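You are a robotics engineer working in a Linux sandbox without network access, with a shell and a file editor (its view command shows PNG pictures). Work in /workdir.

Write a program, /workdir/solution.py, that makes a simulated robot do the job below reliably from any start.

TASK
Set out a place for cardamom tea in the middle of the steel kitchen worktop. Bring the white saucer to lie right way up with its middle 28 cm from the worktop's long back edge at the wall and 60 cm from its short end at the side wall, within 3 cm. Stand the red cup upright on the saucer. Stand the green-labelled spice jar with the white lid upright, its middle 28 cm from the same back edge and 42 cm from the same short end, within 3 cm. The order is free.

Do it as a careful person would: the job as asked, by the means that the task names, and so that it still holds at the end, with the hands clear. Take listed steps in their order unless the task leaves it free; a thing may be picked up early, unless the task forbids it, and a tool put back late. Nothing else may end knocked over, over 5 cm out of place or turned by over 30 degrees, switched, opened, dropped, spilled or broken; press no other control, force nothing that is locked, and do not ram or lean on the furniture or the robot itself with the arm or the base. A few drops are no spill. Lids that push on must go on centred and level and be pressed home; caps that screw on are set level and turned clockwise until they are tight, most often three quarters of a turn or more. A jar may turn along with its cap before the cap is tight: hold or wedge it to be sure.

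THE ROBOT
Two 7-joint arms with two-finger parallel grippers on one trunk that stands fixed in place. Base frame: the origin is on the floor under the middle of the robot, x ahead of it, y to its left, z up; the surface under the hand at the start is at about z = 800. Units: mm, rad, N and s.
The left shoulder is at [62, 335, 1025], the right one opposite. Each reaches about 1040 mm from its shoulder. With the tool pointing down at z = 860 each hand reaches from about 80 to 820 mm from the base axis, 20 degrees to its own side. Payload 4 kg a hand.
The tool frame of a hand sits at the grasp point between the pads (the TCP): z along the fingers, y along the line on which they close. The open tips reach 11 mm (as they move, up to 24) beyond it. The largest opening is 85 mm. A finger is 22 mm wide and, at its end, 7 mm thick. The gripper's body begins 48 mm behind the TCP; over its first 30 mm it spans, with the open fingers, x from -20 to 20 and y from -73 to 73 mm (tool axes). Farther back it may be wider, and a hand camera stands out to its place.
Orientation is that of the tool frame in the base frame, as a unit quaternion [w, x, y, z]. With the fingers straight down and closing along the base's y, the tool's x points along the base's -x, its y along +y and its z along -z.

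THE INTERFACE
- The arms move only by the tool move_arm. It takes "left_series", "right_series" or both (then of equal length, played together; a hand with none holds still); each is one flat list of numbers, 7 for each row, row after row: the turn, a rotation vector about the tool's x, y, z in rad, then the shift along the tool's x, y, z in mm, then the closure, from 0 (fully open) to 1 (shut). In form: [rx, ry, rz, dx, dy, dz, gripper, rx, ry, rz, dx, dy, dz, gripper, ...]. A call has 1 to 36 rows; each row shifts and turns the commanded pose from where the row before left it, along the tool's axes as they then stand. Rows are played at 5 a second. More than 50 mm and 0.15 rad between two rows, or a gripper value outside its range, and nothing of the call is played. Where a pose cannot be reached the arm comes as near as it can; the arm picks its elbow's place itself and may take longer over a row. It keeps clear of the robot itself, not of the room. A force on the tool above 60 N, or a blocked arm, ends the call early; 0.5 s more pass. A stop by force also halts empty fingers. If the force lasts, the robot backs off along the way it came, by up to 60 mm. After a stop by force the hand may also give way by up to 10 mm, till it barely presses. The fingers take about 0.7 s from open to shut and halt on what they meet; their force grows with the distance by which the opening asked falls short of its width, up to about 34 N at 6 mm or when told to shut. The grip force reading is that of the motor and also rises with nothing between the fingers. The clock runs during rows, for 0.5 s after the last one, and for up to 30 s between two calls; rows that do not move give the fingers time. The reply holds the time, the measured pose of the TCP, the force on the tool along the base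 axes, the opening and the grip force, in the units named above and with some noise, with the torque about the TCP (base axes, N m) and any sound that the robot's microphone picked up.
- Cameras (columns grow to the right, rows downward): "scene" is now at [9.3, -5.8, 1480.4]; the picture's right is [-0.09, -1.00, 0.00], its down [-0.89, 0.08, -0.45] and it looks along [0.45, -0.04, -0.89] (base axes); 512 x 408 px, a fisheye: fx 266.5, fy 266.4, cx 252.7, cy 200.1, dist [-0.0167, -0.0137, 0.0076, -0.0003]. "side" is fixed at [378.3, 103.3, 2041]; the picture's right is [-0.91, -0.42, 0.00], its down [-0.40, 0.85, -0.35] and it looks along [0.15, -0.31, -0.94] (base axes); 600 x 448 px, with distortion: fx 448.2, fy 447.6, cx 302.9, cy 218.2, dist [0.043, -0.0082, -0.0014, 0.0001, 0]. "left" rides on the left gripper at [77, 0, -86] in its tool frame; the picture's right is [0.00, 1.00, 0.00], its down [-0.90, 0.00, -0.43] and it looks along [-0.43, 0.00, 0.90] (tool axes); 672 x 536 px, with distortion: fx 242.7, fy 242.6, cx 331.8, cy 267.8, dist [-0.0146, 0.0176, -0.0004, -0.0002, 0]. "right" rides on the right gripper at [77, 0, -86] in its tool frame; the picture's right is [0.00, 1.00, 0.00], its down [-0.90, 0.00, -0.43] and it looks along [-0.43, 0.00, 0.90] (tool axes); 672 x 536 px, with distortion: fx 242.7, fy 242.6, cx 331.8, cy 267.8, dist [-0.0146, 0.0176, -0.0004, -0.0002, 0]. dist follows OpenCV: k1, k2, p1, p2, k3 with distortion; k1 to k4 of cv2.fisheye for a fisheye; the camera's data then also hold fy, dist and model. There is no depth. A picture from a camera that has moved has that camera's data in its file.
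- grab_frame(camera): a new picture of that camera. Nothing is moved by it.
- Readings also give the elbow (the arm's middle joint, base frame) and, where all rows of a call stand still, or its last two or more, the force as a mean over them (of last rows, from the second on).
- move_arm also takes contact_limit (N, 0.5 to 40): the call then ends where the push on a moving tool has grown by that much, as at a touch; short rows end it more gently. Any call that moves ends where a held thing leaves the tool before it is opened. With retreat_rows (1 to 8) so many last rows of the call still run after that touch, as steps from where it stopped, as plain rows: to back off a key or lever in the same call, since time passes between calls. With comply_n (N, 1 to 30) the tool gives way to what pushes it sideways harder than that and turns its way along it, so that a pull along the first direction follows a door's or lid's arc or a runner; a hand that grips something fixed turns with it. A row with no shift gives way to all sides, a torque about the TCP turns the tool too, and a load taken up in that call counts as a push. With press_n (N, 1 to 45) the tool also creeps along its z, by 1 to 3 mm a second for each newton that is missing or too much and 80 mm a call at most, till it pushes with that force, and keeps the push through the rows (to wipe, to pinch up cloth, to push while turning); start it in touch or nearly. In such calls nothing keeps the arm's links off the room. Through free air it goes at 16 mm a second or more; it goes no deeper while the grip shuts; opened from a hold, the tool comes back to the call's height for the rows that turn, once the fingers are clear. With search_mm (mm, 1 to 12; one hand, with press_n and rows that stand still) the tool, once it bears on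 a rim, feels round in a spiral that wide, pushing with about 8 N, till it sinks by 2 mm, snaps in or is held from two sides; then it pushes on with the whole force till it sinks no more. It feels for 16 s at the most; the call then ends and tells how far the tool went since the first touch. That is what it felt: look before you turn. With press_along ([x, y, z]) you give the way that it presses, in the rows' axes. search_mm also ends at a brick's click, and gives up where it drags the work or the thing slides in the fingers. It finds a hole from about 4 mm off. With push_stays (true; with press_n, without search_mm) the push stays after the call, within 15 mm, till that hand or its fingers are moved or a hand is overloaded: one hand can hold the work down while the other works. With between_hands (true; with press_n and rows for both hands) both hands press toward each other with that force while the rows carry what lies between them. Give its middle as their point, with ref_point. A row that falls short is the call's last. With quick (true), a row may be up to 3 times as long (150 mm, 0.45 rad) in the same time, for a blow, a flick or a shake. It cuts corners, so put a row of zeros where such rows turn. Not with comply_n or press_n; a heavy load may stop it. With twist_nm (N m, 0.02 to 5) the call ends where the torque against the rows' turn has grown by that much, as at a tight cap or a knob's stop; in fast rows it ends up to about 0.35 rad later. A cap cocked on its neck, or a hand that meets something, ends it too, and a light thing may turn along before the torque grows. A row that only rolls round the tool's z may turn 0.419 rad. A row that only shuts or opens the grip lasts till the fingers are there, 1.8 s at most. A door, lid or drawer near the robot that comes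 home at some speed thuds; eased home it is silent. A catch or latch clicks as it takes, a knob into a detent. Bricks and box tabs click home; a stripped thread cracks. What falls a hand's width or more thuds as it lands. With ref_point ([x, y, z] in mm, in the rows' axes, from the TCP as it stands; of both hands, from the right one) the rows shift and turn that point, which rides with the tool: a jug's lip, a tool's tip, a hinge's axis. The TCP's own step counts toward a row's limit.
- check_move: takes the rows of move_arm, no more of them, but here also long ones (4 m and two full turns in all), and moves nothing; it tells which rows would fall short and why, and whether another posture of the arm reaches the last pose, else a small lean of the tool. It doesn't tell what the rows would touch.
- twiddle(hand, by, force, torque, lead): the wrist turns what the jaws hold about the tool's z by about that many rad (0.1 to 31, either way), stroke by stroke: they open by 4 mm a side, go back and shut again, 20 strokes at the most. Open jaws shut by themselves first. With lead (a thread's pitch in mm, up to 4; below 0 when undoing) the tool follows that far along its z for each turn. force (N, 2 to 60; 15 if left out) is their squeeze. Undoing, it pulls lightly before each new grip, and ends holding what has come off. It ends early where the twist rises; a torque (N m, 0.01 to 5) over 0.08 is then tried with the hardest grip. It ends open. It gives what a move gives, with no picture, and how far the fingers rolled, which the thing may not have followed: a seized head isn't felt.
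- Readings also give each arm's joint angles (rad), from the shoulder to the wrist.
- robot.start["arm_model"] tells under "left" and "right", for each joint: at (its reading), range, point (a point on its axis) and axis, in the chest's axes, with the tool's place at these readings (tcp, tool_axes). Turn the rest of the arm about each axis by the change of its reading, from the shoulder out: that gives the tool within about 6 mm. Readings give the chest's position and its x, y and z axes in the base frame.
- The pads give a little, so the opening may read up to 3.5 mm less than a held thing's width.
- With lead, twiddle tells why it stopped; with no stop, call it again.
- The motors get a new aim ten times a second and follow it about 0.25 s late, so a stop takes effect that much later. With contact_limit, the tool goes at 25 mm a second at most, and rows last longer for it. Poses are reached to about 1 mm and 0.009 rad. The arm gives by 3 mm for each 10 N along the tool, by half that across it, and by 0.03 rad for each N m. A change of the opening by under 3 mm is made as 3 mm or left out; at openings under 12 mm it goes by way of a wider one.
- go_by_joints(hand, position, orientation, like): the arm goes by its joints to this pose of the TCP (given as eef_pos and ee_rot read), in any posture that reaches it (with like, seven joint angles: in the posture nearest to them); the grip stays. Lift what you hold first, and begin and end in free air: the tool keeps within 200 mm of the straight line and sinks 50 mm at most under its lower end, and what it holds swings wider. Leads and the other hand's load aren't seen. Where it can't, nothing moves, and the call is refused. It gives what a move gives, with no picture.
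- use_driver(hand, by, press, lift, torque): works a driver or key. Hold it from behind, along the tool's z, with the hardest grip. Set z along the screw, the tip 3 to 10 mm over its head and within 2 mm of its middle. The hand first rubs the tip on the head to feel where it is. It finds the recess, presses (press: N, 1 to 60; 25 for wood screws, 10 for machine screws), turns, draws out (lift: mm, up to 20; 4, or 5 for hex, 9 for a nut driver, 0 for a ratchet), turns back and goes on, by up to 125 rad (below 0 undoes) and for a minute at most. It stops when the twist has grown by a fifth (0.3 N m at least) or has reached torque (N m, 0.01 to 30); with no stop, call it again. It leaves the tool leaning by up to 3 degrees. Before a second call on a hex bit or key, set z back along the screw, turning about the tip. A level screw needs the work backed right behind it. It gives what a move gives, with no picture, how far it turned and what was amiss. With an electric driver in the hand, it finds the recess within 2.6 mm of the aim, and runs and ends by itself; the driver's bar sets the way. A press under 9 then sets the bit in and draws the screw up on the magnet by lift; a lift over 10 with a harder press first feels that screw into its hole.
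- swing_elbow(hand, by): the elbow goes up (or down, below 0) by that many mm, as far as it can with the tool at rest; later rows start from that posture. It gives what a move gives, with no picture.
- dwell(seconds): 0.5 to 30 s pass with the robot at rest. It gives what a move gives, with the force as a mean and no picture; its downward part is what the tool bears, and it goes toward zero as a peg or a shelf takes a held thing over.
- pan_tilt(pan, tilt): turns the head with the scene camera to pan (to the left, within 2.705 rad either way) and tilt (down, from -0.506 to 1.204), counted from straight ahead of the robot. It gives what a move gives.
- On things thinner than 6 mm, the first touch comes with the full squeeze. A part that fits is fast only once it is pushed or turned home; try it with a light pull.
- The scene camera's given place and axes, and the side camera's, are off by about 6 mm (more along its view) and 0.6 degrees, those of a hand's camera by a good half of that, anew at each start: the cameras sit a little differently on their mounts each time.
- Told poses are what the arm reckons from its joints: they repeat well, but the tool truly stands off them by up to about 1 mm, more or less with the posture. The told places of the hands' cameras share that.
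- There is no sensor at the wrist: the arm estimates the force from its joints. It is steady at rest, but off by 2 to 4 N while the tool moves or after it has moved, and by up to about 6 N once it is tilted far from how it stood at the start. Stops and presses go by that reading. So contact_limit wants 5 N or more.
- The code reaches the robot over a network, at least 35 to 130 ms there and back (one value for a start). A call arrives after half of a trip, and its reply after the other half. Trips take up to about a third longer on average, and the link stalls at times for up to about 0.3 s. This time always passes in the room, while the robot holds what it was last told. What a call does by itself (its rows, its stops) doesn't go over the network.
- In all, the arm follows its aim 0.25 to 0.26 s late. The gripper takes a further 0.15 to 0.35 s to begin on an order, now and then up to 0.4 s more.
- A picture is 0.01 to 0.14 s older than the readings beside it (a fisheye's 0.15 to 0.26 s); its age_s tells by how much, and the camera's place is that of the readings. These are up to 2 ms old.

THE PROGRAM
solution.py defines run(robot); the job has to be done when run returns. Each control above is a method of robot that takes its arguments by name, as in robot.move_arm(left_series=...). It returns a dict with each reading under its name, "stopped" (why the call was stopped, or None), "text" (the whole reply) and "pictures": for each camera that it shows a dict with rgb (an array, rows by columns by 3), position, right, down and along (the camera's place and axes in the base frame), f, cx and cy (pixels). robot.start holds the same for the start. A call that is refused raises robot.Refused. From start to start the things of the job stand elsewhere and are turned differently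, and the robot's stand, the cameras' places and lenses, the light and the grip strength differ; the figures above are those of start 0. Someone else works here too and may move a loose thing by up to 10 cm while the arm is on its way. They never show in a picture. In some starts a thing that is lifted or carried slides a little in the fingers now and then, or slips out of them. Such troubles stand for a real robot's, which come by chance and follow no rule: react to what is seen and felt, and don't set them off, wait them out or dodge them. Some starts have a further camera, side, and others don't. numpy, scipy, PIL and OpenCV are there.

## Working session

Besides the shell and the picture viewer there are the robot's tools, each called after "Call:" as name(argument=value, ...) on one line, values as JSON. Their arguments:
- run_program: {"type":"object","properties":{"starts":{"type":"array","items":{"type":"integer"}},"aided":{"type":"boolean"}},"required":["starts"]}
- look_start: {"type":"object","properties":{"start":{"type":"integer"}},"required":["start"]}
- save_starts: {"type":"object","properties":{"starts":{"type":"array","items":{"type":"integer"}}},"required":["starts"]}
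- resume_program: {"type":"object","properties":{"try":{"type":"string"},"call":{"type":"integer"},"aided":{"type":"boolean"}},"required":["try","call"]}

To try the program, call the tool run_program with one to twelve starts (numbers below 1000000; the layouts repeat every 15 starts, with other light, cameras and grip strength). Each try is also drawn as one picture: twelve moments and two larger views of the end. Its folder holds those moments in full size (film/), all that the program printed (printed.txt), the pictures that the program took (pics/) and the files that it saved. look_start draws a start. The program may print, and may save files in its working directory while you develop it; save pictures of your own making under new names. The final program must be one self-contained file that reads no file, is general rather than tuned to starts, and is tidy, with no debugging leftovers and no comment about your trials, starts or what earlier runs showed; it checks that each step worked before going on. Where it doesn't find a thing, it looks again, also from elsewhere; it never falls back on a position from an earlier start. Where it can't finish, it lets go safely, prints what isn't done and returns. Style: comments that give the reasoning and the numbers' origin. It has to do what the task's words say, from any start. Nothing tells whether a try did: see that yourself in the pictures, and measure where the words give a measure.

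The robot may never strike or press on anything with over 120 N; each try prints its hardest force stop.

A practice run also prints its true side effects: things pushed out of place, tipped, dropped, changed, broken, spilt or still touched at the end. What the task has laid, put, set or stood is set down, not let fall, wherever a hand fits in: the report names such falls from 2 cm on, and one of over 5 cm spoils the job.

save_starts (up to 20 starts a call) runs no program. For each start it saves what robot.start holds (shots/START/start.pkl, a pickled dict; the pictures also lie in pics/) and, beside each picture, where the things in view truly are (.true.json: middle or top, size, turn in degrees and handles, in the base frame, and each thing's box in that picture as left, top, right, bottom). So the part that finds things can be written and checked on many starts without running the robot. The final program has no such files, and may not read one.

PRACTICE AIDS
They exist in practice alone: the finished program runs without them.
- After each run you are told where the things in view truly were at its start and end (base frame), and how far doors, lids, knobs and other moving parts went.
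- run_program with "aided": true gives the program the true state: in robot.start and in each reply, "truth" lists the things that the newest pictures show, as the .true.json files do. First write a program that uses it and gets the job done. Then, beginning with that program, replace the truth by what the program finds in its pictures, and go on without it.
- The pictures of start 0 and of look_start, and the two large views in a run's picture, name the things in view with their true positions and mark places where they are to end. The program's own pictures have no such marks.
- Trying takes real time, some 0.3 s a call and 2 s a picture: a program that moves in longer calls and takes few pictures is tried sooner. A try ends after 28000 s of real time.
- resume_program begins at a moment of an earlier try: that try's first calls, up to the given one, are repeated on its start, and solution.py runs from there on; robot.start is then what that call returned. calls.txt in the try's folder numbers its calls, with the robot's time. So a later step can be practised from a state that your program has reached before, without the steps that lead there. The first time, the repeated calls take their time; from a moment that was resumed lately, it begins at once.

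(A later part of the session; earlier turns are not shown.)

```bash
cd /workdir; cat src/60_plan.py
```

```text
# ---------------------------------------------------------------------------------------------
# Planning
# ---------------------------------------------------------------------------------------------

# Cup and jar are taken above their middle, so that they hang upright, and high enough for
# their rims to stay short of the gripper's body, 48 mm behind the TCP, at any tilt.
GRIP_HEIGHT = 65.0
# They travel just high enough to clear the saucer's 16 mm rim with room to spare.
CARRY_HEIGHT = 32.0
# The saucer is wider than the jaws and too low to get a finger under, so it is slid, by two
# fingertips set on its floor this far apart.
SLIDE_OPENING = 22.0
LEAST_GAP = 4.0       # between any ball of the arm and anything else
LEAST_SLACK = 0.12    # between a joint and the end of its range

# How to move one thing: the hand's posture over it, the tool's axes on taking and on leaving it,
# the two points that its foot passes on the way, and where it ends.
Plan = namedtuple("Plan", "cost arm name joints take leave route goal")


def box_gap(points, boxes):
    """The distance from points to the nearest box; below zero inside."""
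    out = np.maximum(boxes[:, :3] - points[..., None, :], points[..., None, :] - boxes[:, 3:])
    return (norm(np.maximum(out, 0)) + np.minimum(out.max(-1), 0)).min(-1)


def thing_gap(points, name, pose):
    """The distance from points to a thing, taken as a cylinder widened by its uncertainty."""
    height, _, radius = PROFILES[name]
    along = dot(points - pose.foot, pose.axis)
    across = norm(points - pose.foot - along[..., None] * pose.axis) - radius - pose.error / 2
    along = np.abs(along - height / 2) - height / 2
    return (np.hypot(np.maximum(along, 0), np.maximum(across, 0))
            + np.minimum(np.maximum(along, across), 0))


def ball_gap(points, centres, radii):
    return (cdist(points.reshape(-1, 3), centres) - radii).min(1).reshape(points.shape[:-1])


def tightness(gap, enough):
    """A cost that is nothing for a gap wide enough and rises to 6 as it closes."""
    return 6 * np.maximum(1 - gap / enough, 0) ** 2


def tool_axes(toward, tilt, axis=UP):
    """Fingers that point down a thing's axis, tilted toward a direction; the camera on top."""
    cosine, sine = np.cos(tilt)[..., None], np.sin(tilt)[..., None]
    x, z = toward * cosine + axis * sine, toward * sine - axis * cosine
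    return np.stack([x, np.cross(z, x), z], -1)


def tcp_at(name, foot, axes, axis=UP):
    """Where the TCP is when a tool with these axes has hold of a thing."""
    if name == "saucer":    # the fingertips' lower edges bear on the middle of the dish
        return (foot + SAUCER_FLOOR * UP - tip_reach(SLIDE_OPENING) * axes[..., 2]
                + FINGER_HALF_WIDTH * axes[..., 0])
    return foot + GRIP_HEIGHT * axis - 2.0 * axes[..., 2]


def stand_off(name, axes):
    """From a hold to where the hand is above all things and its camera sees this one whole."""
    return (85.0 if name == "saucer" else 55.0) * UP - 60.0 * axes[..., 2]


class Planner:
    """Tries moves on the model of the arms, the kitchen and the things as last seen."""

    # The robot's own mast with the head, as balls, and its chest plate, as seen in the pictures.
    MAST = np.array([(-20, 0, z, 55) for z in range(900, 1450, 50)] + [(-20, 0, 1490, 110)], float)
    PLATE = np.array([(-120, -440, 800, 140, 440, 900)], float)
    # Moves by the joints are less exact, so they keep above anything as tall as cup and jar.
    LAYER = COUNTER + (0, 0, 0, 0, 0, 95)

    def __init__(self, arms, worktop, things):
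        self.arms, self.worktop, self.things = arms, worktop, things
        self.random = np.random.default_rng(0)

    def other(self, arm):
        return next(a for a in self.arms.values() if a is not arm)

    def gap(self, arm, joints, opening, target=None):
        """For n postures, the least gap to anything.  At work on a target the gripper may touch
        it, and the other arm does not count, since it will make way."""
        centres, radii = arm.balls(joints, opening)
        local = self.worktop.local(centres)
        gaps = box_gap(local, COUNTER if target else self.LAYER)
        if target == "saucer":
            gaps[:, :FINGER_BALLS] = np.inf
        gaps = np.minimum(gaps, box_gap(local, FURNITURE))
        gaps = np.minimum(gaps, ball_gap(centres, self.MAST[:, :3], self.MAST[:, 3]))
        for name, pose in self.things.items():
            first = (FINGER_BALLS if name == "saucer" else GRIP_BALLS) if name == target else 0
            gaps[:, first:] = np.minimum(gaps[:, first:], thing_gap(centres[:, first:], name, pose))
        if not target:
            other = self.other(arm)
            other_centres, other_radii = other.balls(other.joints, other.opening)
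            gaps = np.minimum(gaps, ball_gap(centres, other_centres[0], other_radii + 15))
        # The arm's last balls are its own pedestal, which only the hand could run into.
        hand = centres[:, :len(hand_balls(opening))]
        own = np.minimum(box_gap(hand, self.PLATE), ball_gap(hand, centres[0, -3:], radii[-3:] + 30))
        gaps[:, :own.shape[1]] = np.minimum(gaps[:, :own.shape[1]], own)
        return (gaps - radii)[:, :-3].min(1)

    def way(self, arm, goal):
        """Postures that lead the empty hand to a goal posture through free air, or None."""
        start = arm.joints
        ends = self.gap(arm, np.array([start, goal]), OPEN)
        shares = np.linspace(0, 1, 17)[:, None, None]
        for count, spread in ((60, 0.3), (300, 0.6), (300, 1.0)):
            detours = self.random.normal(0, spread, (count, 7)) * self.random.random((count, 1))
            detours[0] = 0
            stops = [np.clip(start + share * (goal - start) + bulge * detours,
                             arm.low + 0.1 * bulge, arm.high - 0.1 * bulge)
                     for share, bulge in ((0, 0), (0.2, 1), (0.5, 1), (0.8, 1), (1, 0))]
            path = np.concatenate([a + shares * (b - a) for a, b in zip(stops, stops[1:])])
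            gaps = self.gap(arm, path.reshape(-1, 7), OPEN).reshape(path.shape[:2])
            cost = norm(detours) + 3 * tightness(gaps, 60).mean(0) + tightness(gaps.min(0), 30)
            cost[0] -= 0.3
            cost[gaps.min(0) < min(15, ends.min() - 3)] = np.inf
            best = cost.argmin()
            if np.isfinite(cost[best]):
                corners = [start, stops[1][best], stops[3][best], goal] if best else [start, goal]
                return [posture for a, b in zip(corners, corners[1:])
                        for posture in self.stages(arm, a, b)]
        return None

    def stages(self, arm, start, goal):
        """Cut a swing into parts that stay well within what go_by_joints allows: 200 mm off the
        straight line and 50 mm below its lower end."""
        tcp = arm.forward(np.linspace(start, goal, 9))[0][:, 7]
        if (norm(tcp - np.linspace(tcp[0], tcp[-1], 9)).max() < 110
                and tcp[:, 2].min() > min(tcp[0, 2], tcp[-1, 2]) - 25):
            return [goal]
        middle = (start + goal) / 2
        return self.stages(arm, start, middle) + self.stages(arm, middle, goal)

    def random_postures(self, arm, heading, spread, count):
        draw = lambda low, high: self.random.uniform(low, high, count)
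        postures = arm.posture(heading + draw(-spread, spread), draw(0.1, 1.1), draw(0.6, 2.3),
                               draw(-0.4, 1.6), draw(-0.3, 0.3), draw(-1.2, 1.2), draw(-1, 1))
        return postures[arm.slack(postures) > 0.2]

    def viewpoints(self, points):
        """(cost, arm, posture) for hand-camera views of all the points, the best first."""
        options = []
        for arm in self.arms.values():
            postures = self.random_postures(arm, heading_of(points.mean(0) - arm.shoulder), 0.9, 6000)
            places, _, tool = arm.forward(postures)
            sight = points - (places[:, 7] + tool @ CAMERA_PLACE)[:, None]
            right, down, along = np.moveaxis(sight @ tool @ CAMERA_AXES.T, -1, 0)
            # The picture spans +-1.37 by +-1.1; the fingers cover it from 0.15 down.
            framed = ((np.abs(right) < 1.1 * along) & (down > -0.9 * along)
                      & (down < 0.08 * along) & (sight[..., 2] < -180)).all(1)
            if framed.any():
                postures, sight = postures[framed], sight[framed]
                gap = self.gap(arm, postures, OPEN) - self.worktop.error
                # A pixel covers distance squared over height of the worktop: near and steep is best.
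                cost = ((dot(sight, sight) / -sight[..., 2]).max(1) / 250 + tightness(gap, 70)
                        + 0.3 * norm(postures - arm.joints))
                options += [(c, arm, q) for c, q, g in zip(cost, postures, gap) if g > 25]
        return sorted(options, key=lambda option: option[0])[:4]

    def resting_postures(self, arm, busy_postures):
        """Where an idle arm can wait while the other one works; nothing if it may stay."""
        centres, radii = self.other(arm).balls(busy_postures, OPEN)
        postures = np.vstack([arm.joints, self.random_postures(arm, 0.0, 2.4, 1200)])
        own_centres, own_radii = arm.balls(postures, OPEN)
        apart = (ball_gap(own_centres, centres.reshape(-1, 3), np.tile(radii, len(centres)))
                 - own_radii).min(1)
        if apart[0] > 110:
            return []
        cost = (tightness(apart, 300) + tightness(self.gap(arm, postures, OPEN), 110)
                + 0.3 * norm(postures - arm.joints))
        return postures[1:][np.argsort(cost[1:])[:4]]

    def holds(self, arm, name, tcp, axes):
        """For n poses of the tool at a thing, the best posture and its cost (inf for none)."""
        wrist = tcp - norm(arm.links[7] - arm.links[5]) * axes[..., 2] - arm.shoulder
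        heading = heading_of(wrist)
        roll = wrap(heading_of(np.cross(UP, axes[..., 1])) - heading)
        seeds = [arm.posture(heading, 0.7, 1.4, bend, swivel, 0.0, roll)
                 for bend in (-0.5, 0.7) for swivel in (-0.45, 0.0, 0.45)]
        seeds = np.array(seeds + [np.tile(arm.joints, (len(tcp), 1))])
        joints, miss = arm.inverse(np.tile(tcp, (len(seeds), 1)), np.tile(axes, (len(seeds), 1, 1)),
                                   seeds.reshape(-1, 7), 20)
        gap, slack = self.gap(arm, joints, OPEN, name), arm.slack(joints)
        cost = tightness(gap, 35) + tightness(slack, 0.7) + 0.25 * np.abs(joints[:, [2, 4, 6]]).sum(1)
        cost[(miss > 1) | (gap < LEAST_GAP) | (slack < LEAST_SLACK)] = np.inf
        cost = cost.reshape(len(seeds), -1)
        return joints.reshape(seeds.shape)[cost.argmin(0), np.arange(len(tcp))], cost.min(0)

    def load_gap(self, name, feet):
        """How far a moved thing with its foot at these points is from all that it must miss."""
        radius = PROFILES[name][2]
        u, v, z = np.moveaxis(self.worktop.local(feet), -1, 0)
        # Clear of the walls, and with its middle well on the worktop in case it comes loose.
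        gap = np.minimum(np.minimum(u, v) - radius, np.minimum(SINK[0] - u, DEPTH - v) - 25)
        for other, pose in self.things.items():
            if other != name:
                height, _, width = PROFILES[other]
                middle = pose.foot + height / 2 * pose.axis
                top = middle[2] + height / 2 * abs(pose.axis[2]) + width * norm(pose.axis[:2])
                beside = thing_gap(feet + (middle[2] - z)[..., None] * UP, other, pose) - radius
                gap = np.minimum(gap, np.maximum(beside, 2 * (z - top)))    # heights are surer
        return gap

    def routes(self, name, start, goal):
        """The best few ways for a thing's foot, as pairs of points to pass, with their costs."""
        lift = 0.0 if name == "saucer" else CARRY_HEIGHT
        start, goal = (np.append(point[:2], TOP + lift) for point in (start, goal))
        aside = unit(np.cross(UP, goal - start))
        detours = [d * aside for d in (-240, -180, -120, -60, 60, 120, 180, 240)]
        routes = [[start + share * (goal - start) + detour for share in shares]
                  for shares in ((0.33, 0.67), (0, 0.5), (0.5, 1), (0, 1)) for detour in detours]
        routes.append([start + share * (goal - start) for share in (0.33, 0.67)])
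        if lift:
            routes.append([start + 90 * UP, goal + 90 * UP])    # over the top of cup or jar
        routes = np.array(routes)
        corners = [start + 0 * routes[:, 0], routes[:, 0], routes[:, 1], goal + 0 * routes[:, 0]]
        path = np.concatenate([np.linspace(a, b, 20) for a, b in zip(corners, corners[1:])])
        gaps = self.load_gap(name, path)
        cost = (norm(np.diff(path, axis=0)).sum(0) / 150 + 3 * tightness(gaps, 35).mean(0)
                + tightness(gaps.min(0), 25) + (routes[:, 0, 2] - start[2]) / 10)
        usable = gaps.min(0) > min(10, gaps[[0, -1]].min() - 1)
        order = np.argsort(cost[usable])[:7]
        return routes[usable][order], cost[usable][order]

    def trial(self, arm, joints, poses, openings, name, leeway):
        """Play straight moves through the poses (tcp, axes) from n postures.  Returns for each
        a cost (inf if it fails) and the postures passed at the poses."""
        places, _, axes = arm.forward(joints)
        tcp = places[:, 7]
        least_gap, least_slack, travel, sound = np.inf, np.inf, 0, True
        passed = [joints]
        for (goal, goal_axes), opening in zip(poses, openings):
            shift, turn = goal - tcp, turn_between(axes, goal_axes)
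            count = int(max(norm(shift).max() / 25, norm(turn).max() / 0.12)) + 1
            for share in np.arange(1, count + 1) / count:
                before = joints
                joints, miss = arm.inverse(tcp + share * shift, turned(share * turn, axes), joints, 3)
                step = np.abs(joints - before).max(1)
                travel, sound = travel + step, sound & (miss < 1.5) & (step < 0.4 + leeway)
                least_gap = np.minimum(least_gap, self.gap(arm, joints, opening, name))
                least_slack = np.minimum(least_slack, arm.slack(joints))
            tcp, axes = tcp + shift, turned(turn, axes)
            passed.append(joints)
        cost = tightness(least_gap, 35) + tightness(least_slack, 0.7) + 0.4 * travel
        sound &= (least_gap >= LEAST_GAP - 6 * leeway) & (least_slack >= LEAST_SLACK - 0.09 * leeway)
        return np.where(sound, cost, np.inf), np.stack(passed, 1)

    def course(self, name, take, leave, route, goal):
        """The tool's poses for a whole move: at the thing, lifted, the route's two points, over
        the goal, at the goal and withdrawn.  Works on one plan or on many."""
        pose = self.things[name]
        lift = 0.0 if name == "saucer" else CARRY_HEIGHT
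        first, last = (np.append(point[:2], TOP + lift) for point in (pose.foot, goal))
        feet = np.array(np.broadcast_arrays(first, route[..., 0, :], route[..., 1, :], last))
        gone = np.cumsum(norm(np.diff(feet, axis=0, prepend=feet[:1])[..., :2]) + 1e-6, 0)
        turn = turn_between(take, leave)
        poses = [(tcp_at(name, pose.foot, take), take)]
        for foot, share in zip(feet, gone / gone[-1]):
            axes = turned(turn * share[..., None], take)
            poses.append((tcp_at(name, foot, axes), axes))
        down = tcp_at(name, goal, leave)
        return poses + [(down, leave), (down + stand_off(name, leave), leave)]

    def rehearse(self, plan, joints, leeway=0.0):
        """Trial of a plan (or of n plans in one) from these postures."""
        held = SLIDE_OPENING if plan.name == "saucer" else 2 * PROFILES[plan.name][2]
        loose = SLIDE_OPENING if plan.name == "saucer" else OPEN
        poses = self.course(plan.name, plan.take, plan.leave, plan.route, plan.goal)
        return self.trial(plan.arm, joints, poses, [loose] + [held] * (len(poses) - 2) + [loose],
                          plan.name, leeway)

    def plan(self, name, goal):
        """The best way, with either arm, to bring a thing to a goal; None if there is none."""
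        pose = self.things[name]
        routes, route_costs = self.routes(name, pose.foot, goal)
        # Tilting the hand adds up to 300 mm of reach and keeps its camera off the walls.  At the
        # saucer the gripper's body would meet the rim beyond 60 degrees.
        heading, tilt = combinations(self.worktop.heading + np.radians(np.arange(0, 360, 15)),
                                     np.radians(np.arange(10, 61 if name == "saucer" else 81, 10)))
        axes = tool_axes(level(heading), tilt)
        afterwards = Planner(self.arms, self.worktop, {**self.things, name: Pose(goal, UP, 0)})
        plans = []
        for arm in self.arms.values():
            joints, take_cost = self.holds(arm, name, tcp_at(name, pose.foot, axes), axes)
            take_cost += np.abs(tilt - 0.55) + 0.3 * norm(joints - arm.joints)
            leave_cost = afterwards.holds(arm, name, tcp_at(name, goal, axes), axes)[1]
            # A held thing stays upright only if the tilt is kept; fingertips in a dish may roll.
            retilt = np.abs(tilt[:, None] - tilt)
            swing = np.abs(wrap(heading[:, None] - heading))
            cost = take_cost[:, None] + leave_cost + 0.4 * swing + 3 * retilt
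            cost[(swing > 2.7) | ((retilt > 0) & (name != "saucer"))] = np.inf
            # The best pairs of holds are much alike, so some others are tried along with them.
            ranked = np.argsort(cost, axis=None)[:np.isfinite(cost).sum()]
            pairs = np.r_[ranked[:25], self.random.permutation(ranked[25:600])[:35]]
            pair, route = combinations(pairs, np.arange(len(routes)))
            if len(pair):
                take, leave = np.unravel_index(pair, cost.shape)
                over, miss = arm.inverse(
                    tcp_at(name, pose.foot, axes[take]) + stand_off(name, axes[take]),
                    axes[take], joints[take], 8)
                many = Plan(0, arm, name, over, axes[take], axes[leave], routes[route], goal)
                total = self.rehearse(many, over)[0] + 0.5 * cost[take, leave] + route_costs[route]
                total[(miss > 1) | (self.gap(arm, over, OPEN, name) < 10)] = np.inf
                i = total.argmin()
                if np.isfinite(total[i]):
                    plans.append(Plan(total[i], arm, name, over[i], many.take[i], many.leave[i],
                                      many.route[i], goal))
        return min(plans, key=lambda plan: plan.cost, default=None)
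```

```bash
cd /workdir; cat src/70_job.py; cat dev/log.py dev/build.sh dev/sub.py dev/off.py
```

```text
# ---------------------------------------------------------------------------------------------
# The job
# ---------------------------------------------------------------------------------------------

TOUCH = 7.0                 # a contact limit safely above the force estimate's 2 to 4 N of drift
ON_GOAL = TOLERANCE / 2     # the other half of the tolerance is left for errors of measurement
ON_SAUCER = 12.0            # within this of the middle, the cup stands on the dish's flat floor
MOUNT_SHIFTS = np.arange(-7.0, 7.1, 0.25)    # twice the stated error of a hand camera's place


class Job:
    def __init__(self, robot):
        self.robot = robot
        self.readings = dict(robot.start)
        self.arms = {side: Arm(robot, side, self.readings) for side in ("left", "right")}
        self.mount_evidence = {side: -1e-3 * np.abs(MOUNT_SHIFTS) for side in self.arms}
        self.things = {}
        self.planner = Planner(self.arms, None, self.things)

    @property
    def worktop(self):
        return self.planner.worktop

    # ----- looking -----

    def view(self, camera):
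        """A new picture.  The jaws clear the jar by only 6 mm a side, so a hand camera's sideways
        error is measured on the open fingers and taken out."""
        picture = self.robot.grab_frame(camera=camera)["pictures"][camera]
        view = View(camera, picture, self.arms)
        if not view.on_hand:
            return view
        if self.arms[camera].opening > OPEN - 2:
            evidence = finger_evidence(view, self.arms[camera], MOUNT_SHIFTS)
            self.mount_evidence[camera] += np.maximum(evidence, 0)
        shift = MOUNT_SHIFTS[self.mount_evidence[camera].argmax()]
        return View(camera, picture, self.arms, np.array([0, shift, 0]))

    def head_view(self, pan, tilt=0.8):
        self.readings.update(self.robot.pan_tilt(pan=float(np.clip(pan, -2.7, 2.7)), tilt=tilt))
        return self.view("scene")

    def look(self, view, names=("jar", "saucer", "cup", "bottle")):
        """Bring the things' poses up to date from a picture; returns the names that it shows."""
        shown = set()
        for name in names:
            old = self.things.get(name)
            fit = find_thing(view, name, self.worktop, self.things)
            if fit is not None:
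                shown.add(name)
                new = Pose(fit.foot, fit.axis, view.error_at(fit.foot) / fit.in_sight)
                # A poorer view only overrules a better one where the thing has plainly moved.
                if (old is None or new.error < max(1.3 * old.error, 7)
                        or norm(new.foot - old.foot) > 1.5 * new.error + old.error):
                    self.things[name] = new
        return shown

    def check(self, arm, name):
        """Look at a thing that ought to be right before the hand's camera."""
        if name not in self.look(self.view(arm.side)):
            self.things.pop(name, None)
            raise Setback(f"the {name} is not where it was expected")

    def hand_view(self, points):
        """Take a hand camera to where it sees these points; None if neither can get there."""
        for _, arm, posture in self.planner.viewpoints(np.array(points)):
            try:
                self.make_way(arm, posture[None])
                self.go(arm, posture)
                return self.view(arm.side)
            except Setback as setback:
                print("Trying another viewpoint:", setback)
        return None

    def survey(self):
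        """Find the worktop roughly with the head, then measure its corner with a hand camera."""
        views = []
        for pans in ((-0.9, 0.0, 0.9), (1.8, 2.7, -2.7, -1.8)):
            views += [self.head_view(pan) for pan in pans]
            self.planner.worktop, share = find_worktop(views)
            if share > 0.3:    # with the arms in the way, about half of the edges show
                break
        if share < 0.15:
            raise Setback("the worktop was not found")
        for view in views:
            self.look(view)
        for arm in self.arms.values():
            self.duck_out(arm)
        views = []
        for u, v in (([0, 0, 500], [0, 450, 0]), ([0, 0], [100, 500]), ([300, 900], [0, 0]),
                     ([0, 0, 300], [0, 300, 0])):
            view = self.hand_view(self.worktop.point(np.array(u), np.array(v)))
            views += [view] if view else []
            measured = measure_worktop(views, self.worktop) if view else None
            if measured:
                self.planner.worktop = measured
                for view in views:
                    self.look(view)
                return
        raise Setback("the worktop's edges at the walls were not found")

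    def search(self, name):
        """Look for a thing with the head, the side camera if there is one, then the hands."""
        middle = self.worktop.point(SINK[0] / 2, DEPTH / 2)
        if name in self.look(self.head_view(heading_of(middle))):
            return
        if "side" in self.robot.start["pictures"] and name in self.look(self.view("side")):
            return
        for u in (540, 180, 900):
            view = self.hand_view(self.worktop.point(np.array([u - 180, u + 180, u, u]),
                                                     np.array([300, 300, 100, DEPTH])))
            if view and name in self.look(view):
                return

    def locate(self, name):
        """Know where a thing is as well as a hand camera can tell; False if it is not found."""
        for _ in range(3):
            if name not in self.things:
                self.search(name)
            if name not in self.things or self.things[name].error < 12:
                break
            # A bigger error than any view's, so that the new look counts.
            foot = self.things[name].foot
            view = self.hand_view(foot + 90 * level(np.arange(4) * np.pi / 2))
            if view and name not in self.look(view):
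                del self.things[name]
            else:
                break
        return name in self.things

    # ----- moving the empty hand -----

    def duck_out(self, arm):
        """An arm that begins under the rack goes down and straight out, so that the towel slips
        off it and is not dragged along the rail."""
        places = self.worktop.local(arm.forward(arm.joints)[0][0])
        if box_gap(np.linspace(places[3], places[5], 9), np.array([TOWEL])).min() < 100:
            arm.shift(min(TOP + 125 - arm.position[2], 0) * UP, speed=60)    # still over cup and jar
            arm.shift(max(TOWEL[4] + 100 - places[5, 1], 0) * self.worktop.axes[1], speed=60)

    def go(self, arm, posture):
        way = self.planner.way(arm, posture)
        if way is None:
            raise Setback(f"no free way for the {arm.side} arm")
        for stage in way:
            stopped = arm.swing(stage)
            if stopped:
                raise Setback(f"the {arm.side} arm did not get there: {stopped}")

    def make_way(self, arm, postures):
        """Move the other arm off the space that this one is about to use."""
        idle, setback = self.planner.other(arm), None
        for posture in self.planner.resting_postures(idle, postures):
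            try:
                return self.go(idle, posture)
            except Setback as failure:
                setback = failure
        if setback:
            raise setback

    # ----- moving a thing -----

    def execute(self, plan):
        """Bring the hand over the thing and, if all is still as planned for, move it."""
        arm, name = plan.arm, plan.name
        planned_for = dict(self.things)
        self.make_way(arm, self.planner.rehearse(plan, plan.joints[None])[1][0])
        self.go(arm, plan.joints)
        self.confirm(plan, planned_for)
        # Someone may still move it, so look once more with the fingertips just above it.
        away = stand_off(name, plan.take)
        hold = tcp_at(name, self.things[name].foot, plan.take)
        arm.follow([(hold + away * 52 / away[2], plan.take)], speed=100)
        try:
            self.confirm(plan, planned_for)
            (self.slide if name == "saucer" else self.carry)(plan)
        finally:
            self.withdraw(arm, name)
        self.check(arm, name)

    def confirm(self, plan, planned_for):
        self.check(plan.arm, plan.name)
        for name, pose in self.things.items():
            old = planned_for.get(name)
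            if old is None or norm(pose.foot - old.foot) > 10 + old.error:
                raise Setback(f"the {name} is not where it was")
        if np.isinf(self.planner.rehearse(plan, plan.arm.joints[None], leeway=1.0)[0][0]):
            raise Setback(f"the move planned for the {plan.name} is no longer clear")

    def withdraw(self, arm, name):
        """Back off the way the hand came, and leave the fingers open."""
        away = stand_off(name, arm.aim[1])
        height = tcp_at(name, TOP * UP, arm.aim[1])[2] + away[2]
        arm.shift(away * np.clip((height - arm.aim[0][2]) / away[2], 0, 1.3), speed=100)
        if arm.asked_opening < OPEN:
            arm.grip(OPEN)

    def slide(self, plan):
        """Set two fingertips in the saucer and draw it along the worktop."""
        arm = plan.arm
        course = self.planner.course("saucer", plan.take, plan.leave, plan.route, plan.goal)
        floor = course[0][0]
        arm.grip(SLIDE_OPENING)
        arm.follow([(floor + 22 * UP, plan.take)], speed=60)
        touched = arm.follow([(floor - 6 * UP, plan.take)], speed=12, contact_limit=TOUCH)
        above = arm.position[2] - floor[2]
        if not touched or above > 5:
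            raise Setback("the fingertips did not come down on the saucer's floor")
        # The arm gives 0.3 mm a newton, so a millimetre more is a press of about 3 N.
        press = (above - 1.0) * UP
        for tcp, axes in course[2:5]:
            if arm.follow([(tcp + press, axes)], speed=60):
                self.things.pop("saucer")
                raise Setback("the saucer stuck on its way")
            foot = plan.goal + tcp - tcp_at("saucer", plan.goal, axes)
            self.things["saucer"] = Pose(foot, UP, 25.0)
            if ("saucer" in self.look(self.view(arm.side))
                    and norm(self.things["saucer"].foot - foot) > 40):
                raise Setback("the saucer stayed behind")
        # It trails the fingertips until they meet the dish's slope; draw it on by that much.
        for _ in range(3):
            pose = self.things["saucer"]
            if pose.error > 20 or norm(plan.goal - pose.foot) < 3:
                break
            arm.shift(plan.goal - pose.foot, speed=30)
            self.things["saucer"] = Pose(plan.goal, UP, 25.0)
            self.look(self.view(arm.side))

    def carry(self, plan):
        """Take the cup or the jar, carry it low, and set it down by touch."""
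        arm, name = plan.arm, plan.name
        course = self.planner.course(name, plan.take, plan.leave, plan.route, plan.goal)
        if arm.follow(course[:1], speed=25, contact_limit=TOUCH):
            raise Setback(f"the hand met something on its way round the {name}")
        self.view(arm.side)
        height, foot_radius, top_radius = PROFILES[name]
        width = 2 * np.interp(GRIP_HEIGHT, (0, height), (foot_radius, top_radius))
        arm.grip(width - 9)
        print("grip", width, arm.opening, arm.reading("grasp_force"))
        self.view(arm.side)
        for pose in course[1:5]:
            stopped = arm.follow([pose], speed=90)
            self.view(arm.side)
            if stopped:
                arm.grip(OPEN)
                self.things.pop(name)
                raise Setback(stopped)
        arm.follow([(course[5][0] - 8 * UP, plan.leave)], speed=12, contact_limit=TOUCH)
        print("set down", arm.position - course[5][0])
        self.view(arm.side)
        arm.grip(OPEN)
        self.things[name] = Pose(plan.goal, UP, 20.0)

    # ----- deciding what to do -----

    def goal(self, name):
        if name == "cup":
            return self.things["saucer"].foot + SAUCER_FLOOR * UP
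        return self.worktop.point(*GOALS[name])

    def done(self, name):
        pose = self.things.get(name)
        if pose is None or pose.axis[2] < 0.9 or (name == "cup" and not self.done("saucer")):
            return False
        return norm((pose.foot - self.goal(name))[:2]) < (ON_SAUCER if name == "cup" else ON_GOAL)

    def next_plan(self):
        ready = [name for name in JOB if name in self.things and not self.done(name)
                 and (name != "cup" or self.done("saucer"))]
        plans = []
        for name in ready:
            plan = self.planner.plan(name, self.goal(name))
            if plan and plan.cost < 7:
                return plan
            plans += [plan] if plan else []
        return min(plans, key=lambda plan: plan.cost, default=None)

    def work(self):
        self.survey()
        for _ in range(12):
            for name in JOB:
                self.locate(name)
            if all(self.done(name) for name in JOB):
                view = self.hand_view([self.goal("jar"), self.goal("saucer")])
                self.look(view)
                if all(self.done(name) for name in JOB):
                    return
            plan = self.next_plan()
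            if plan is None:
                return
            try:
                self.execute(plan)
            except Setback as setback:
                print("Planning again:", setback)


def run(robot):
    Job(robot).work()

# ===== development logging =====
import pickle as _pk, time as _t, traceback as _tb, io as _io, sys as _sys
np.set_printoptions(suppress=True, precision=1, linewidth=200)
_N={'saucer':'saucer','cup':'cup','cardamom jar':'jar','hand soap bottle':'bottle'}
_OUT=[];_SHORT=[]
def _log(*a):
    _OUT.append(' '.join(str(x) for x in a))
_print=print
def print(*a):
    _log('!!',*a); _SHORT.append(' '.join(str(x) for x in a)[:170])
class _R:
    def __init__(s,r): s.r=r; s.start=r.start; s.Refused=r.Refused; s.log=[]; s.truth={}; s.job=None; s.n=0; s.maxf=0; s.take(r.start)
    def take(s,rep):
        for t in rep.get('truth',[]):
            if t['name'] in _N and t['centre'][2]<1300: s.truth[_N[t['name']]]=dict(t,n=s.n)
            elif t['name'] in('kitchen counter','dish cloth'): s.truth[t['name']]=t
    def __getattr__(s,k):
        def f(**kw):
            s.n+=1
            try: rep=getattr(s.r,k)(**kw)
            except s.Refused as e: _log(s.n,k,'REFUSED',e); raise
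            s.take(rep)
            if k=='grab_frame':
                j=s.job; p=dict(rep['pictures'][kw['camera']]); p['rgb']=cv2.imencode('.png',p['rgb'])[1]
                s.log.append(dict(n=s.n,cam=kw['camera'],pic=p,rd={a:b for a,b in j.readings.items() if a not in('pictures','truth','text','arm_model')},truth=dict(s.truth),things={a:tuple(b) for a,b in j.things.items()},ev={a:b.copy() for a,b in j.mount_evidence.items()},by=_sys._getframe(2).f_code.co_name))
                _log(s.n,'pic',kw['camera'],s.log[-1]['by'],*[f"{a}:{t['centre']}t{t['tilt']}" for a,t in s.truth.items() if a in JOB and t['n']==s.n])
            elif k in('move_arm','go_by_joints'):
                h=kw.get('hand') or ('left' if 'left_series' in kw else 'right'); s.maxf=max(s.maxf,norm(np.array(rep[h+'_contact_force'])))
                _log(s.n,k[:4],h,'t',rep['time_s'],rep[h+'_eef_pos'],'F',rep[h+'_contact_force'],'w',rep[h+'_grip_width'],rep[h+'_grasp_force'],('dq %.2f'%np.abs(np.array(kw['like'])-rep[h+'_joint angles']).max()) if 'like' in kw else '',(rep['stopped'] or '')[:130],*[l for l in rep['text'].split('\n') if 'sound' in l or 'heard' in l])
            return {a:b for a,b in rep.items() if a!='truth'}
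        return f
_look=Job.look;_exec=Job.execute;_surv=Job.survey;_init=Job.__init__
def _i(self,robot): _init(self,robot); robot.job=self
def _l(self,view,*a,**k):
    old=dict(self.things); r=_look(self,view,*a,**k); o=[]
    for n in r:
        p=self.things[n]; t=self.robot.truth.get(n); c=p.foot+p.axis*PROFILES[n][0]/2
        o.append(f"{n}{'*' if p is not old.get(n) else ''}{' LYING' if p.axis[2]<.9 else ''} e{p.error:.0f} "+(f"d{c-t['centre']}" if t else f"{c}"))
    _log('   look',view.name,*o); return r
def _e(self,p):
    top=self.worktop;f=lambda R:(round(np.degrees(wrap(heading_of(R[:,2])-top.heading))),round(np.degrees(np.arccos(-R[2,2]))))
    _log(f'PLAN {p.name} {p.arm.side} c{p.cost:.1f} {f(p.take)}->{f(p.leave)} from{top.local(self.things[p.name].foot)} via{top.local(p.route).round().astype(int).tolist()} to{top.local(p.goal)}')
    return _exec(self,p)
def _s(self):
    _surv(self); t=self.robot.truth.get('kitchen counter')
    _log('FRAME',self.worktop.point(550,270)-(t['top'] if t else 0),np.degrees(self.worktop.heading))
Job.look=_l;Job.execute=_e;Job.survey=_s;Job.__init__=_i
_run=run
def run(robot):
    r=_R(robot); t=_t.process_time()
    try: _run(r)
    except Exception: _SHORT.append(_tb.format_exc()); _log(_tb.format_exc())
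    _log('cpu',round(_t.process_time()-t),'maxF',round(r.maxf,1),'mount',{a:MOUNT_SHIFTS[b.argmax()] for a,b in r.job.mount_evidence.items()})
    open('trace.txt','w').write('\n'.join(_OUT)+'\n'); _print('\n'.join(_SHORT[-8:]))
    _pk.dump(dict(start={a:b for a,b in robot.start.items() if a!='pictures'},log=r.log),open('log.pkl','wb'))
#!/bin/sh
# build.sh [suffix]: core.py for offline tests; solution.py = core (+ dev suffix)
cd /workdir; cat src/*.py > dev/core.py
if [ -n "$1" ]; then [ "$1" = final ] && cp dev/core.py solution.py || cat dev/core.py "$@" > solution.py; fi
def sub(p,*prs):
    s=open('/workdir/src/'+p).read()
    for a,b in zip(prs[::2],prs[1::2]):
        assert s.count(a)==1,(p,a,s.count(a)); s=s.replace(a,b)
    open('/workdir/src/'+p,'w').write(s)
def between(p,a,b,new):
    s=open('/workdir/src/'+p).read(); i=s.index(a); j=s.index(b,i) if b else len(s)
    open('/workdir/src/'+p,'w').write(s[:i]+new+s[j:])
from core import *
import lib,pickle,glob,json,time
from PIL import Image
np.set_printoptions(suppress=True,linewidth=170,precision=2)
class FR:
    def __init__(s,st): s.start=st
def mkarms(st,rd=None):
    rd=dict(st,**(rd or {})); return {k:Arm(FR(st),k,rd) for k in ('left','right')}
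def true_top(s):
    o,A=lib.frame(s); return Worktop(o,heading_of(A[0]),0)
def grid(ims,cols,w=None,name='o'):
    if w: ims=[cv2.resize(i,(w,int(w*ims[0].shape[0]/ims[0].shape[1])),interpolation=cv2.INTER_AREA) for i in ims]
    ims=list(ims)+[ims[0]*0]*(-len(ims)%cols)
    Image.fromarray(np.vstack([np.hstack(ims[i:i+cols]) for i in range(0,len(ims),cols)])).save(f'/workdir/pics/{name}.png')
def showmask(v,rgb):
    im=rgb.copy(); cv2.drawContours(im,cv2.findContours((v.free<.5).astype(np.uint8),cv2.RETR_LIST,1)[0],-1,(255,0,255),1); return im
NAMES={'saucer':'saucer','cup':'cup','cardamom jar':'jar','hand soap bottle':'bottle'}
def true_things(s):
    return {NAMES[k]:Pose(np.array(t['centre'][:2]+[800.]),UP,4) for k,t in lib.truth(s).items() if k in NAMES}
def desc(p,top):
    f=lambda R:(round(np.degrees(wrap(heading_of(R[:,2])-top.heading))),round(np.degrees(np.arccos(-R[2,2]))))
    return f'{p.name} {p.arm.side} c{p.cost:.1f} {f(p.take)}->{f(p.leave)} via{top.local(p.route).round().astype(int).tolist()}'
def load(run):
    D=pickle.load(open(f'/workdir/runs/{run}/log.pkl','rb')); D['s']=int(run.split('start')[1]); D['by']={e['n']:e for e in D['log']}; D['run']=run; return D
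def mkview(D,e):
    p=dict(e['pic']); p['rgb']=cv2.imdecode(p['rgb'],1); A=mkarms(D['start'],e['rd'])
    sh=MOUNT_SHIFTS[D['log'][-1]['ev'][e['cam']].argmax()] if e['cam'] in A else 0
    v=View(e['cam'],p,A,np.array([0,sh,0])); v.rgb=p['rgb']; v.arms=A; return v
def draw(im,v,name,foot,axis,col=(255,0,255)):
    for pts,_,c in [outline(name,np.array([foot],float),np.array([axis],float),v.position)]:
        for x,y in v.project(pts[c]): cv2.circle(im,(int(round(x)),int(round(y))),1,col,-1)
def tfoot(e,n): t=e['truth'][n]; return np.array(t['centre'][:2]+[t['foot_top_z'][0]])
```

```bash
cd /workdir; cat dev/ev.py dev/lib.py dev/t8.py; ls runs; cat runs/004_start5/trace.txt | cut -c1-230 | tail -75
```

```text
# score the finder on logged pictures: without prior, and with the truth as prior
from off import *
import core,sys,collections
bad=[];C=collections.Counter();E=collections.defaultdict(list);t0=time.time();N=0
for run in sys.argv[2:]:
    D=load(run.split('/')[-1]);top=true_top(D['s'])
    for e in D['log'][::int(sys.argv[1])]:
        if e['by'] in('carry','in_hand'): continue
        v=mkview(D,e);N+=1
        T={n:Pose(tfoot(e,n),UP,25 if not v.on_hand else 5) for n in PROFILES if n in e['truth']}
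        if 'bottle' in D['log'][-1]['truth']: T['bottle']=Pose(tfoot(D['log'][-1],'bottle'),UP,5)
        for n in T:
            if n in e['truth'] and (e['truth'][n]['tilt']>5 or T[n].foot[2]>808): continue
            vis=best_fit(v,n,T[n].foot[None],UP[None],1).in_sight
            for mode,known in (('blind',{k:p for k,p in T.items() if k=='saucer' and n=='cup'}),('prior',T)):
                core.DBG.clear(); f=find_thing(v,n,top,known); lim=max(2*v.error_at(T[n].foot),8)
                r='ok' if f and norm(f.foot-T[n].foot)<lim else 'FALSE' if f else 'MISS' if vis>.7 else 'hidden'
                C[n,mode,r]+=1
                if r=='ok': E[n,v.on_hand].append((norm(f.foot-T[n].foot)/v.error_at(f.foot),f.score,f.edged))
                if r.isupper():
                    c=[x for x in core.DBG if norm(x[1].foot-T[n].foot)<lim]
                    txt=f"{D['s']}#{e['n']} {n} {mode} {r} "+(f"{np.array(f[:3])}" if f else f"{np.array(c[0][1][:3])}{c[0][2]}" if c else 'noseed')
                    if mode=='blind' and r=='MISS' and n=='jar' and not c and e['by']=='check': continue
                    im=v.rgb.copy(); ft=f.foot if f else c[0][1].foot if c else T[n].foot; draw(im,v,n,ft,UP)
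                    x,y=v.project(ft+30*UP).astype(int); h=int(np.clip(90/v.pixel_size(ft),40,130)); im=cv2.resize(cv2.getRectSubPix(im,(2*h,2*h),(float(x),float(y))),(250,250))
                    cv2.putText(im,txt[:txt.find(r)+5],(2,12),0,.42,(255,255,0)); cv2.putText(im,txt[txt.find(r)+5:],(2,26),0,.42,(255,255,0)); bad.append((r,n=='bottle',im))
print(N,round(time.time()-t0));
for n in PROFILES: print(n,{k[1:]:c for k,c in sorted(C.items()) if k[0]==n and k[2]!='hidden'})
for k,x in sorted(E.items()): x=np.array(x); print(k,'err/σ',np.percentile(x[:,0],[50,95,100]),'score',np.percentile(x[:,1],[0,5,50]),'edged',np.percentile(x[:,2],[0,5,50]))
bad.sort(key=lambda b:b[:2])
if bad: grid([b[2] for b in bad[::max(1,len(bad)//18)][:18]],6)
import json,glob,pickle,numpy as np,cv2
from PIL import Image
class Cam:
    def __init__(s,p):
        s.rgb=p.get('rgb'); s.pos=np.array(p['position'],float)
        R=np.array([p['right'],p['down'],p['along']],float)
        U,_,V=np.linalg.svd(R); s.R=U@V
        s.f=np.array([p['f'],p.get('fy',p['f'])]); s.c=np.array([p['cx'],p['cy']]); s.d=np.array(p.get('dist',[0]*5),float); s.fish=p.get('model')=='fisheye'
    def proj(s,P):
        q=(np.asarray(P,float)-s.pos)@s.R.T
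        x,y,z=q[...,0],q[...,1],q[...,2]
        if s.fish:
            r=np.hypot(x,y)+1e-9; t=np.arctan2(r,z); k=s.d
            td=t*(1+k[0]*t**2+k[1]*t**4+k[2]*t**6+k[3]*t**8)
            uv=np.stack([x/r*td,y/r*td],-1); ok=t<1.3
        else:
            ok=z>1; z=np.where(ok,z,1); x=x/z;y=y/z; r2=x*x+y*y; k=s.d
            g=1+k[0]*r2+k[1]*r2**2+k[4]*r2**3
            uv=np.stack([x*g+2*k[2]*x*y+k[3]*(r2+2*x*x),y*g+k[2]*(r2+2*y*y)+2*k[3]*x*y],-1)
        uv=uv*s.f+s.c
        return np.where(ok[...,None],uv,-1e4)
    def ray(s,uv):
        uv=np.asarray(uv,float).reshape(-1,1,2); K=np.array([[s.f[0],0,s.c[0]],[0,s.f[1],s.c[1]],[0,0,1]])
        n=(cv2.fisheye.undistortPoints(uv,K,s.d) if s.fish else cv2.undistortPointsIter(uv,K,s.d,None,None,(3,50,1e-9))).reshape(-1,2)
        d=np.c_[n,np.ones(len(n))]@s.R
        return d/np.linalg.norm(d,axis=1,keepdims=True)
def start(s): return pickle.load(open(f'/workdir/shots/{s}/start.pkl','rb'))
def truth(s):
    out={}
    for f in glob.glob(f'/workdir/shots/{s%15}/pics/*.true.json'):
        for t in json.load(open(f))['things']:
            if t.get('centre',[0,0,0])[2]<1200: out[t['name']]=t
    return out
def frame(s):
    "origin, u axis (from side wall), v axis (from back wall)"
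    t=truth(s)['kitchen counter']; a=np.radians(t['yaw'])
    u=-np.array([np.cos(a),np.sin(a),0]); v=np.array([-u[1],u[0],0])
    o=np.array(t['top'])-550*u-270*v; o[2]=0
    return o,np.array([u,v,[0,0,1]])
def warp(cam,P):
    uv=cam.proj(P).astype(np.float32)
    return cv2.remap(cam.rgb,uv[...,0],uv[...,1],cv2.INTER_CUBIC)
def ortho(cam,s,z=800,u=(-150,1400),v=(-150,750),res=2):
    o,A=frame(s)
    U,V=np.meshgrid(np.arange(u[1],u[0],-res),np.arange(v[0],v[1],res))
    return warp(cam,o+np.stack([U,V,U*0+z],-1)@A)
from off import *
for s in range(15):
    top=true_top(s);A=mkarms(lib.start(s));T=true_things(s);P=Planner(A,top,T);t=time.time()
    for n in JOB:
        g=top.point(*GOALS['jar' if n=='jar' else 'saucer'])+UP*4*(n=='cup')
        p=P.plan(n,g); print(s,desc(p,top) if p else n+' NONE'); T[n]=Pose(g,UP,4)
    v=P.viewpoints(top.point(np.array([0,0,500]),np.array([0,450,0])))
    print('    ',round(time.time()-t,1),v and (round(v[0][0],1),v[0][1].side))
002_start0
003_start20
003_start21
003_start22
003_start26
004_start0
004_start12
004_start5
   look left saucer* e4 d[-0.6 -1.2  0. ]
69 move left t 126.0 [473.3, 787.4, 881.8] F [-0.8, 1.4, 2.1] w 22.4 0.1  
70 move left t 127.1 [482.8, 794.5, 852.2] F [-1.5, -0.1, 2.1] w 22.4 0.2  
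71 move left t 130.3 [482.5, 795.0, 830.7] F [-2.6, 0.0, 6.0] w 22.4 0.1  stopped in row 12 (left hand): the force on the tool changed by as much as was asked; the commanded pose now lies on the row's lin
72 move left t 131.0 [485.4, 785.0, 830.9] F [-1.5, 3.1, 2.8] w 22.4 0.4  
73 pic left slide saucer:[488.0, 789.0, 808.0]t0 cup:[325.0, 825.0, 845.0]t0 jar:[603.0, 565.0, 845.0]t0
   look left
74 move left t 132.1 [488.2, 775.4, 830.7] F [-1.2, 1.3, 4.7] w 22.4 0.5  
75 pic left slide saucer:[491.0, 779.0, 808.0]t0 cup:[325.0, 825.0, 845.0]t0 jar:[603.0, 565.0, 845.0]t0
   look left
76 move left t 133.1 [492.2, 766.1, 830.7] F [-1.8, 3.0, 4.5] w 22.4 0.1  
77 pic left slide saucer:[495.0, 770.0, 808.0]t0 cup:[325.0, 825.0, 845.0]t0 jar:[603.0, 565.0, 845.0]t0
   look left
78 move left t 135.5 [470.6, 743.7, 967.6] F [-0.5, 1.5, 1.5] w 22.4 0.0  
79 move left t 137.3 [470.2, 743.9, 966.8] F [-1.6, 0.2, 2.1] w 84.8 0.1  
80 pic left check saucer:[494.0, 769.0, 808.0]t0 cup:[325.0, 825.0, 845.0]t0 jar:[603.0, 565.0, 845.0]t0
   look left saucer* e4 d[-0.8  0.2  0. ] jar* e9 d[-3.2 -0.7  0. ]
PLAN jar left c2.3 (-150, 30)->(-150, 30) from[492.9 482.2 800. ] via[[469, 415, 832], [444, 347, 832]] to[420. 280. 800.]
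81 go_b left t 144.4 [572.7, 549.0, 973.8] F [-1.1, 0.9, 1.1] w 84.8 0.1 dq 0.02 
82 pic left check saucer:[494.0, 769.0, 808.0]t0 cup:[325.0, 825.0, 845.0]t0 jar:[603.0, 565.0, 845.0]t0
   look left saucer* e5 d[ 2.2 -4.3  0. ] jar* e4 d[-1.7 -0.7  0. ]
83 move left t 145.9 [588.2, 557.1, 918.3] F [-1.2, 1.4, 1.3] w 84.8 0.1  
84 pic left check saucer:[494.0, 769.0, 808.0]t0 cup:[325.0, 825.0, 845.0]t0 jar:[603.0, 565.0, 845.0]t0
   look left saucer* e6 d[ 3.2 -4.8  0. ] jar* e3 d[-0.7 -0.2  0. ]
85 move left t 149.0 [601.8, 564.6, 866.2] F [-0.7, 0.6, 2.0] w 84.8 0.1  
86 pic left carry saucer:[494.0, 769.0, 808.0]t0 cup:[325.0, 825.0, 845.0]t0 jar:[603.0, 565.0, 845.0]t0
87 move left t 150.4 [601.8, 564.5, 866.7] F [-1.2, 0.1, 2.5] w 71.2 29.8  
!! grip 70.88888888888889 71.2 29.8
88 pic left carry saucer:[494.0, 769.0, 808.0]t0 cup:[325.0, 825.0, 845.0]t0 jar:[603.0, 565.0, 845.0]t0
89 move left t 151.5 [601.6, 564.7, 899.0] F [0.3, 1.4, -4.3] w 71.2 29.9  
90 pic left carry saucer:[494.0, 769.0, 808.0]t0 cup:[325.0, 825.0, 845.0]t0 jar:[603.0, 565.0, 877.0]t0
91 move left t 153.0 [623.5, 630.4, 898.4] F [0.6, -0.2, -3.2] w 71.2 30.1  
92 pic left carry saucer:[494.0, 769.0, 808.0]t0 cup:[325.0, 825.0, 845.0]t0 jar:[625.0, 631.0, 877.0]t0
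93 move left t 154.8 [649.1, 698.9, 898.3] F [-0.6, 0.4, -1.6] w 71.2 29.4  
94 pic left carry saucer:[494.0, 769.0, 808.0]t0 cup:[325.0, 825.0, 845.0]t0 jar:[650.0, 700.0, 876.0]t0
95 move left t 156.2 [674.1, 765.7, 898.4] F [-1.0, 0.7, -1.5] w 71.2 29.7  
96 pic left carry saucer:[494.0, 769.0, 808.0]t0 cup:[325.0, 825.0, 845.0]t0 jar:[675.0, 767.0, 877.0]t0
97 move left t 160.3 [673.3, 765.0, 866.8] F [-0.6, 1.1, -0.7] w 71.2 30.1  stopped in row 17 (left hand): the force on the tool changed by as much as was asked; the commanded pose now lies on the row's lin
!! set down [ 0.  -0.5  0.1]
98 pic left carry saucer:[494.0, 769.0, 808.0]t0 cup:[325.0, 825.0, 845.0]t0 jar:[674.0, 766.0, 845.0]t0
99 move left t 161.6 [673.5, 765.0, 867.1] F [-0.3, 0.9, 0.3] w 85.1 0.0  
100 move left t 163.5 [647.1, 750.6, 973.3] F [-0.5, 0.8, 2.1] w 85.1 0.1  
101 pic left check saucer:[494.0, 769.0, 808.0]t0 cup:[325.0, 825.0, 845.0]t0 jar:[675.0, 766.0, 845.0]t0
   look left jar* e4 d[-1.8 -0.5  0. ]
PLAN cup left c2.2 (-90, 20)->(-120, 20) from[765.2 225.7 800. ] via[[710, 245, 832], [652, 264, 832]] to[597. 283. 804.]
102 go_b left t 170.8 [328.9, 801.0, 978.4] F [0.3, 1.5, 0.6] w 85.1 0.0 dq 0.03 
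103 pic left check saucer:[494.0, 769.0, 808.0]t0 cup:[325.0, 825.0, 845.0]t0 jar:[675.0, 766.0, 845.0]t0
   look left saucer e6 d[ 3.2 -4.8  0. ] cup* e4 d[-0.4  0.   0. ]
104 move left t 172.5 [324.2, 814.4, 917.9] F [-0.7, 2.0, 2.0] w 85.1 0.1  
105 pic left check saucer:[494.0, 769.0, 808.0]t0 cup:[325.0, 825.0, 845.0]t0 jar:[675.0, 766.0, 845.0]t0
   look left cup* e3 d[-0.4 -1.   0. ]
106 move left t 175.6 [324.1, 823.4, 866.7] F [-1.2, 1.1, 1.7] w 85.1 0.0  
107 pic left carry saucer:[494.0, 769.0, 808.0]t0 cup:[325.0, 825.0, 845.0]t0 jar:[675.0, 766.0, 845.0]t0
108 move left t 177.0 [324.1, 823.1, 866.8] F [-1.6, 1.1, 2.1] w 65.6 34.5  
!! grip 62.83333333333333 65.6 34.5
109 pic left carry saucer:[494.0, 769.0, 808.0]t0 cup:[324.0, 825.0, 845.0]t0 jar:[675.0, 766.0, 845.0]t0
110 move left t 178.1 [324.5, 822.8, 898.4] F [-0.4, 0.7, -0.8] w 65.6 34.3  
111 pic left carry saucer:[494.0, 769.0, 808.0]t0 cup:[325.0, 825.0, 877.0]t0 jar:[675.0, 766.0, 845.0]t0
112 move left t 179.8 [384.7, 801.8, 898.2] F [-1.4, 2.6, -0.3] w 65.6 34.6  
113 pic left carry saucer:[494.0, 769.0, 808.0]t0 cup:[385.0, 804.0, 877.0]t0 jar:[675.0, 766.0, 845.0]t0
114 move left t 181.2 [441.6, 782.4, 898.6] F [-1.8, 1.3, -0.6] w 65.3 33.2  
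115 pic left carry saucer:[494.0, 769.0, 808.0]t0 cup:[443.0, 786.0, 880.0]t0 jar:[675.0, 766.0, 845.0]t0
116 move left t 182.7 [497.0, 763.1, 898.8] F [-2.4, 2.0, 0.1] w 65.3 33.0  
117 pic left carry saucer:[494.0, 769.0, 808.0]t0 cup:[498.0, 766.0, 880.0]t0 jar:[675.0, 766.0, 845.0]t0
118 move left t 186.5 [497.2, 763.7, 867.3] F [-1.0, 0.6, 2.6] w 65.3 33.2  stopped in row 15 (left hand): the force on the tool changed by as much as was asked; the commanded pose now lies on the row's lin
!! set down [ 0.4  0.1 -3.6]
119 pic left carry saucer:[494.0, 769.0, 808.0]t0 cup:[499.0, 766.0, 849.0]t0 jar:[675.0, 766.0, 845.0]t0
120 move left t 187.8 [497.3, 763.7, 867.3] F [-0.6, 0.5, 2.1] w 84.8 0.1  
121 move left t 189.6 [486.6, 745.7, 977.5] F [0.8, 1.6, 0.2] w 84.8 0.0  
122 pic left check saucer:[494.0, 769.0, 808.0]t0 cup:[499.0, 767.0, 849.0]t0 jar:[675.0, 766.0, 845.0]t0
   look left saucer* e5 d[ 0.2 -0.3  0. ] cup* e4 d[-1.  -1.4  0. ] jar* e5 d[-2.3 -2.5  0. ]
123 go_b left t 193.2 [510.1, 701.4, 1002.2] F [-1.7, 2.7, 1.8] w 84.8 0.1 dq 0.03 
124 pic left hand_view saucer:[494.0, 769.0, 808.0]t0 cup:[499.0, 767.0, 849.0]t0 jar:[675.0, 766.0, 845.0]t0
   look left saucer* e4 d[-0.3 -0.8  0. ] cup* e4 d[-0.6 -1.5  0. ] jar* e5 d[-1.8 -2.5  0. ]
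cpu 36 maxF 6.5 mount {'left': np.float64(1.75), 'right': np.float64(0.0)}
```

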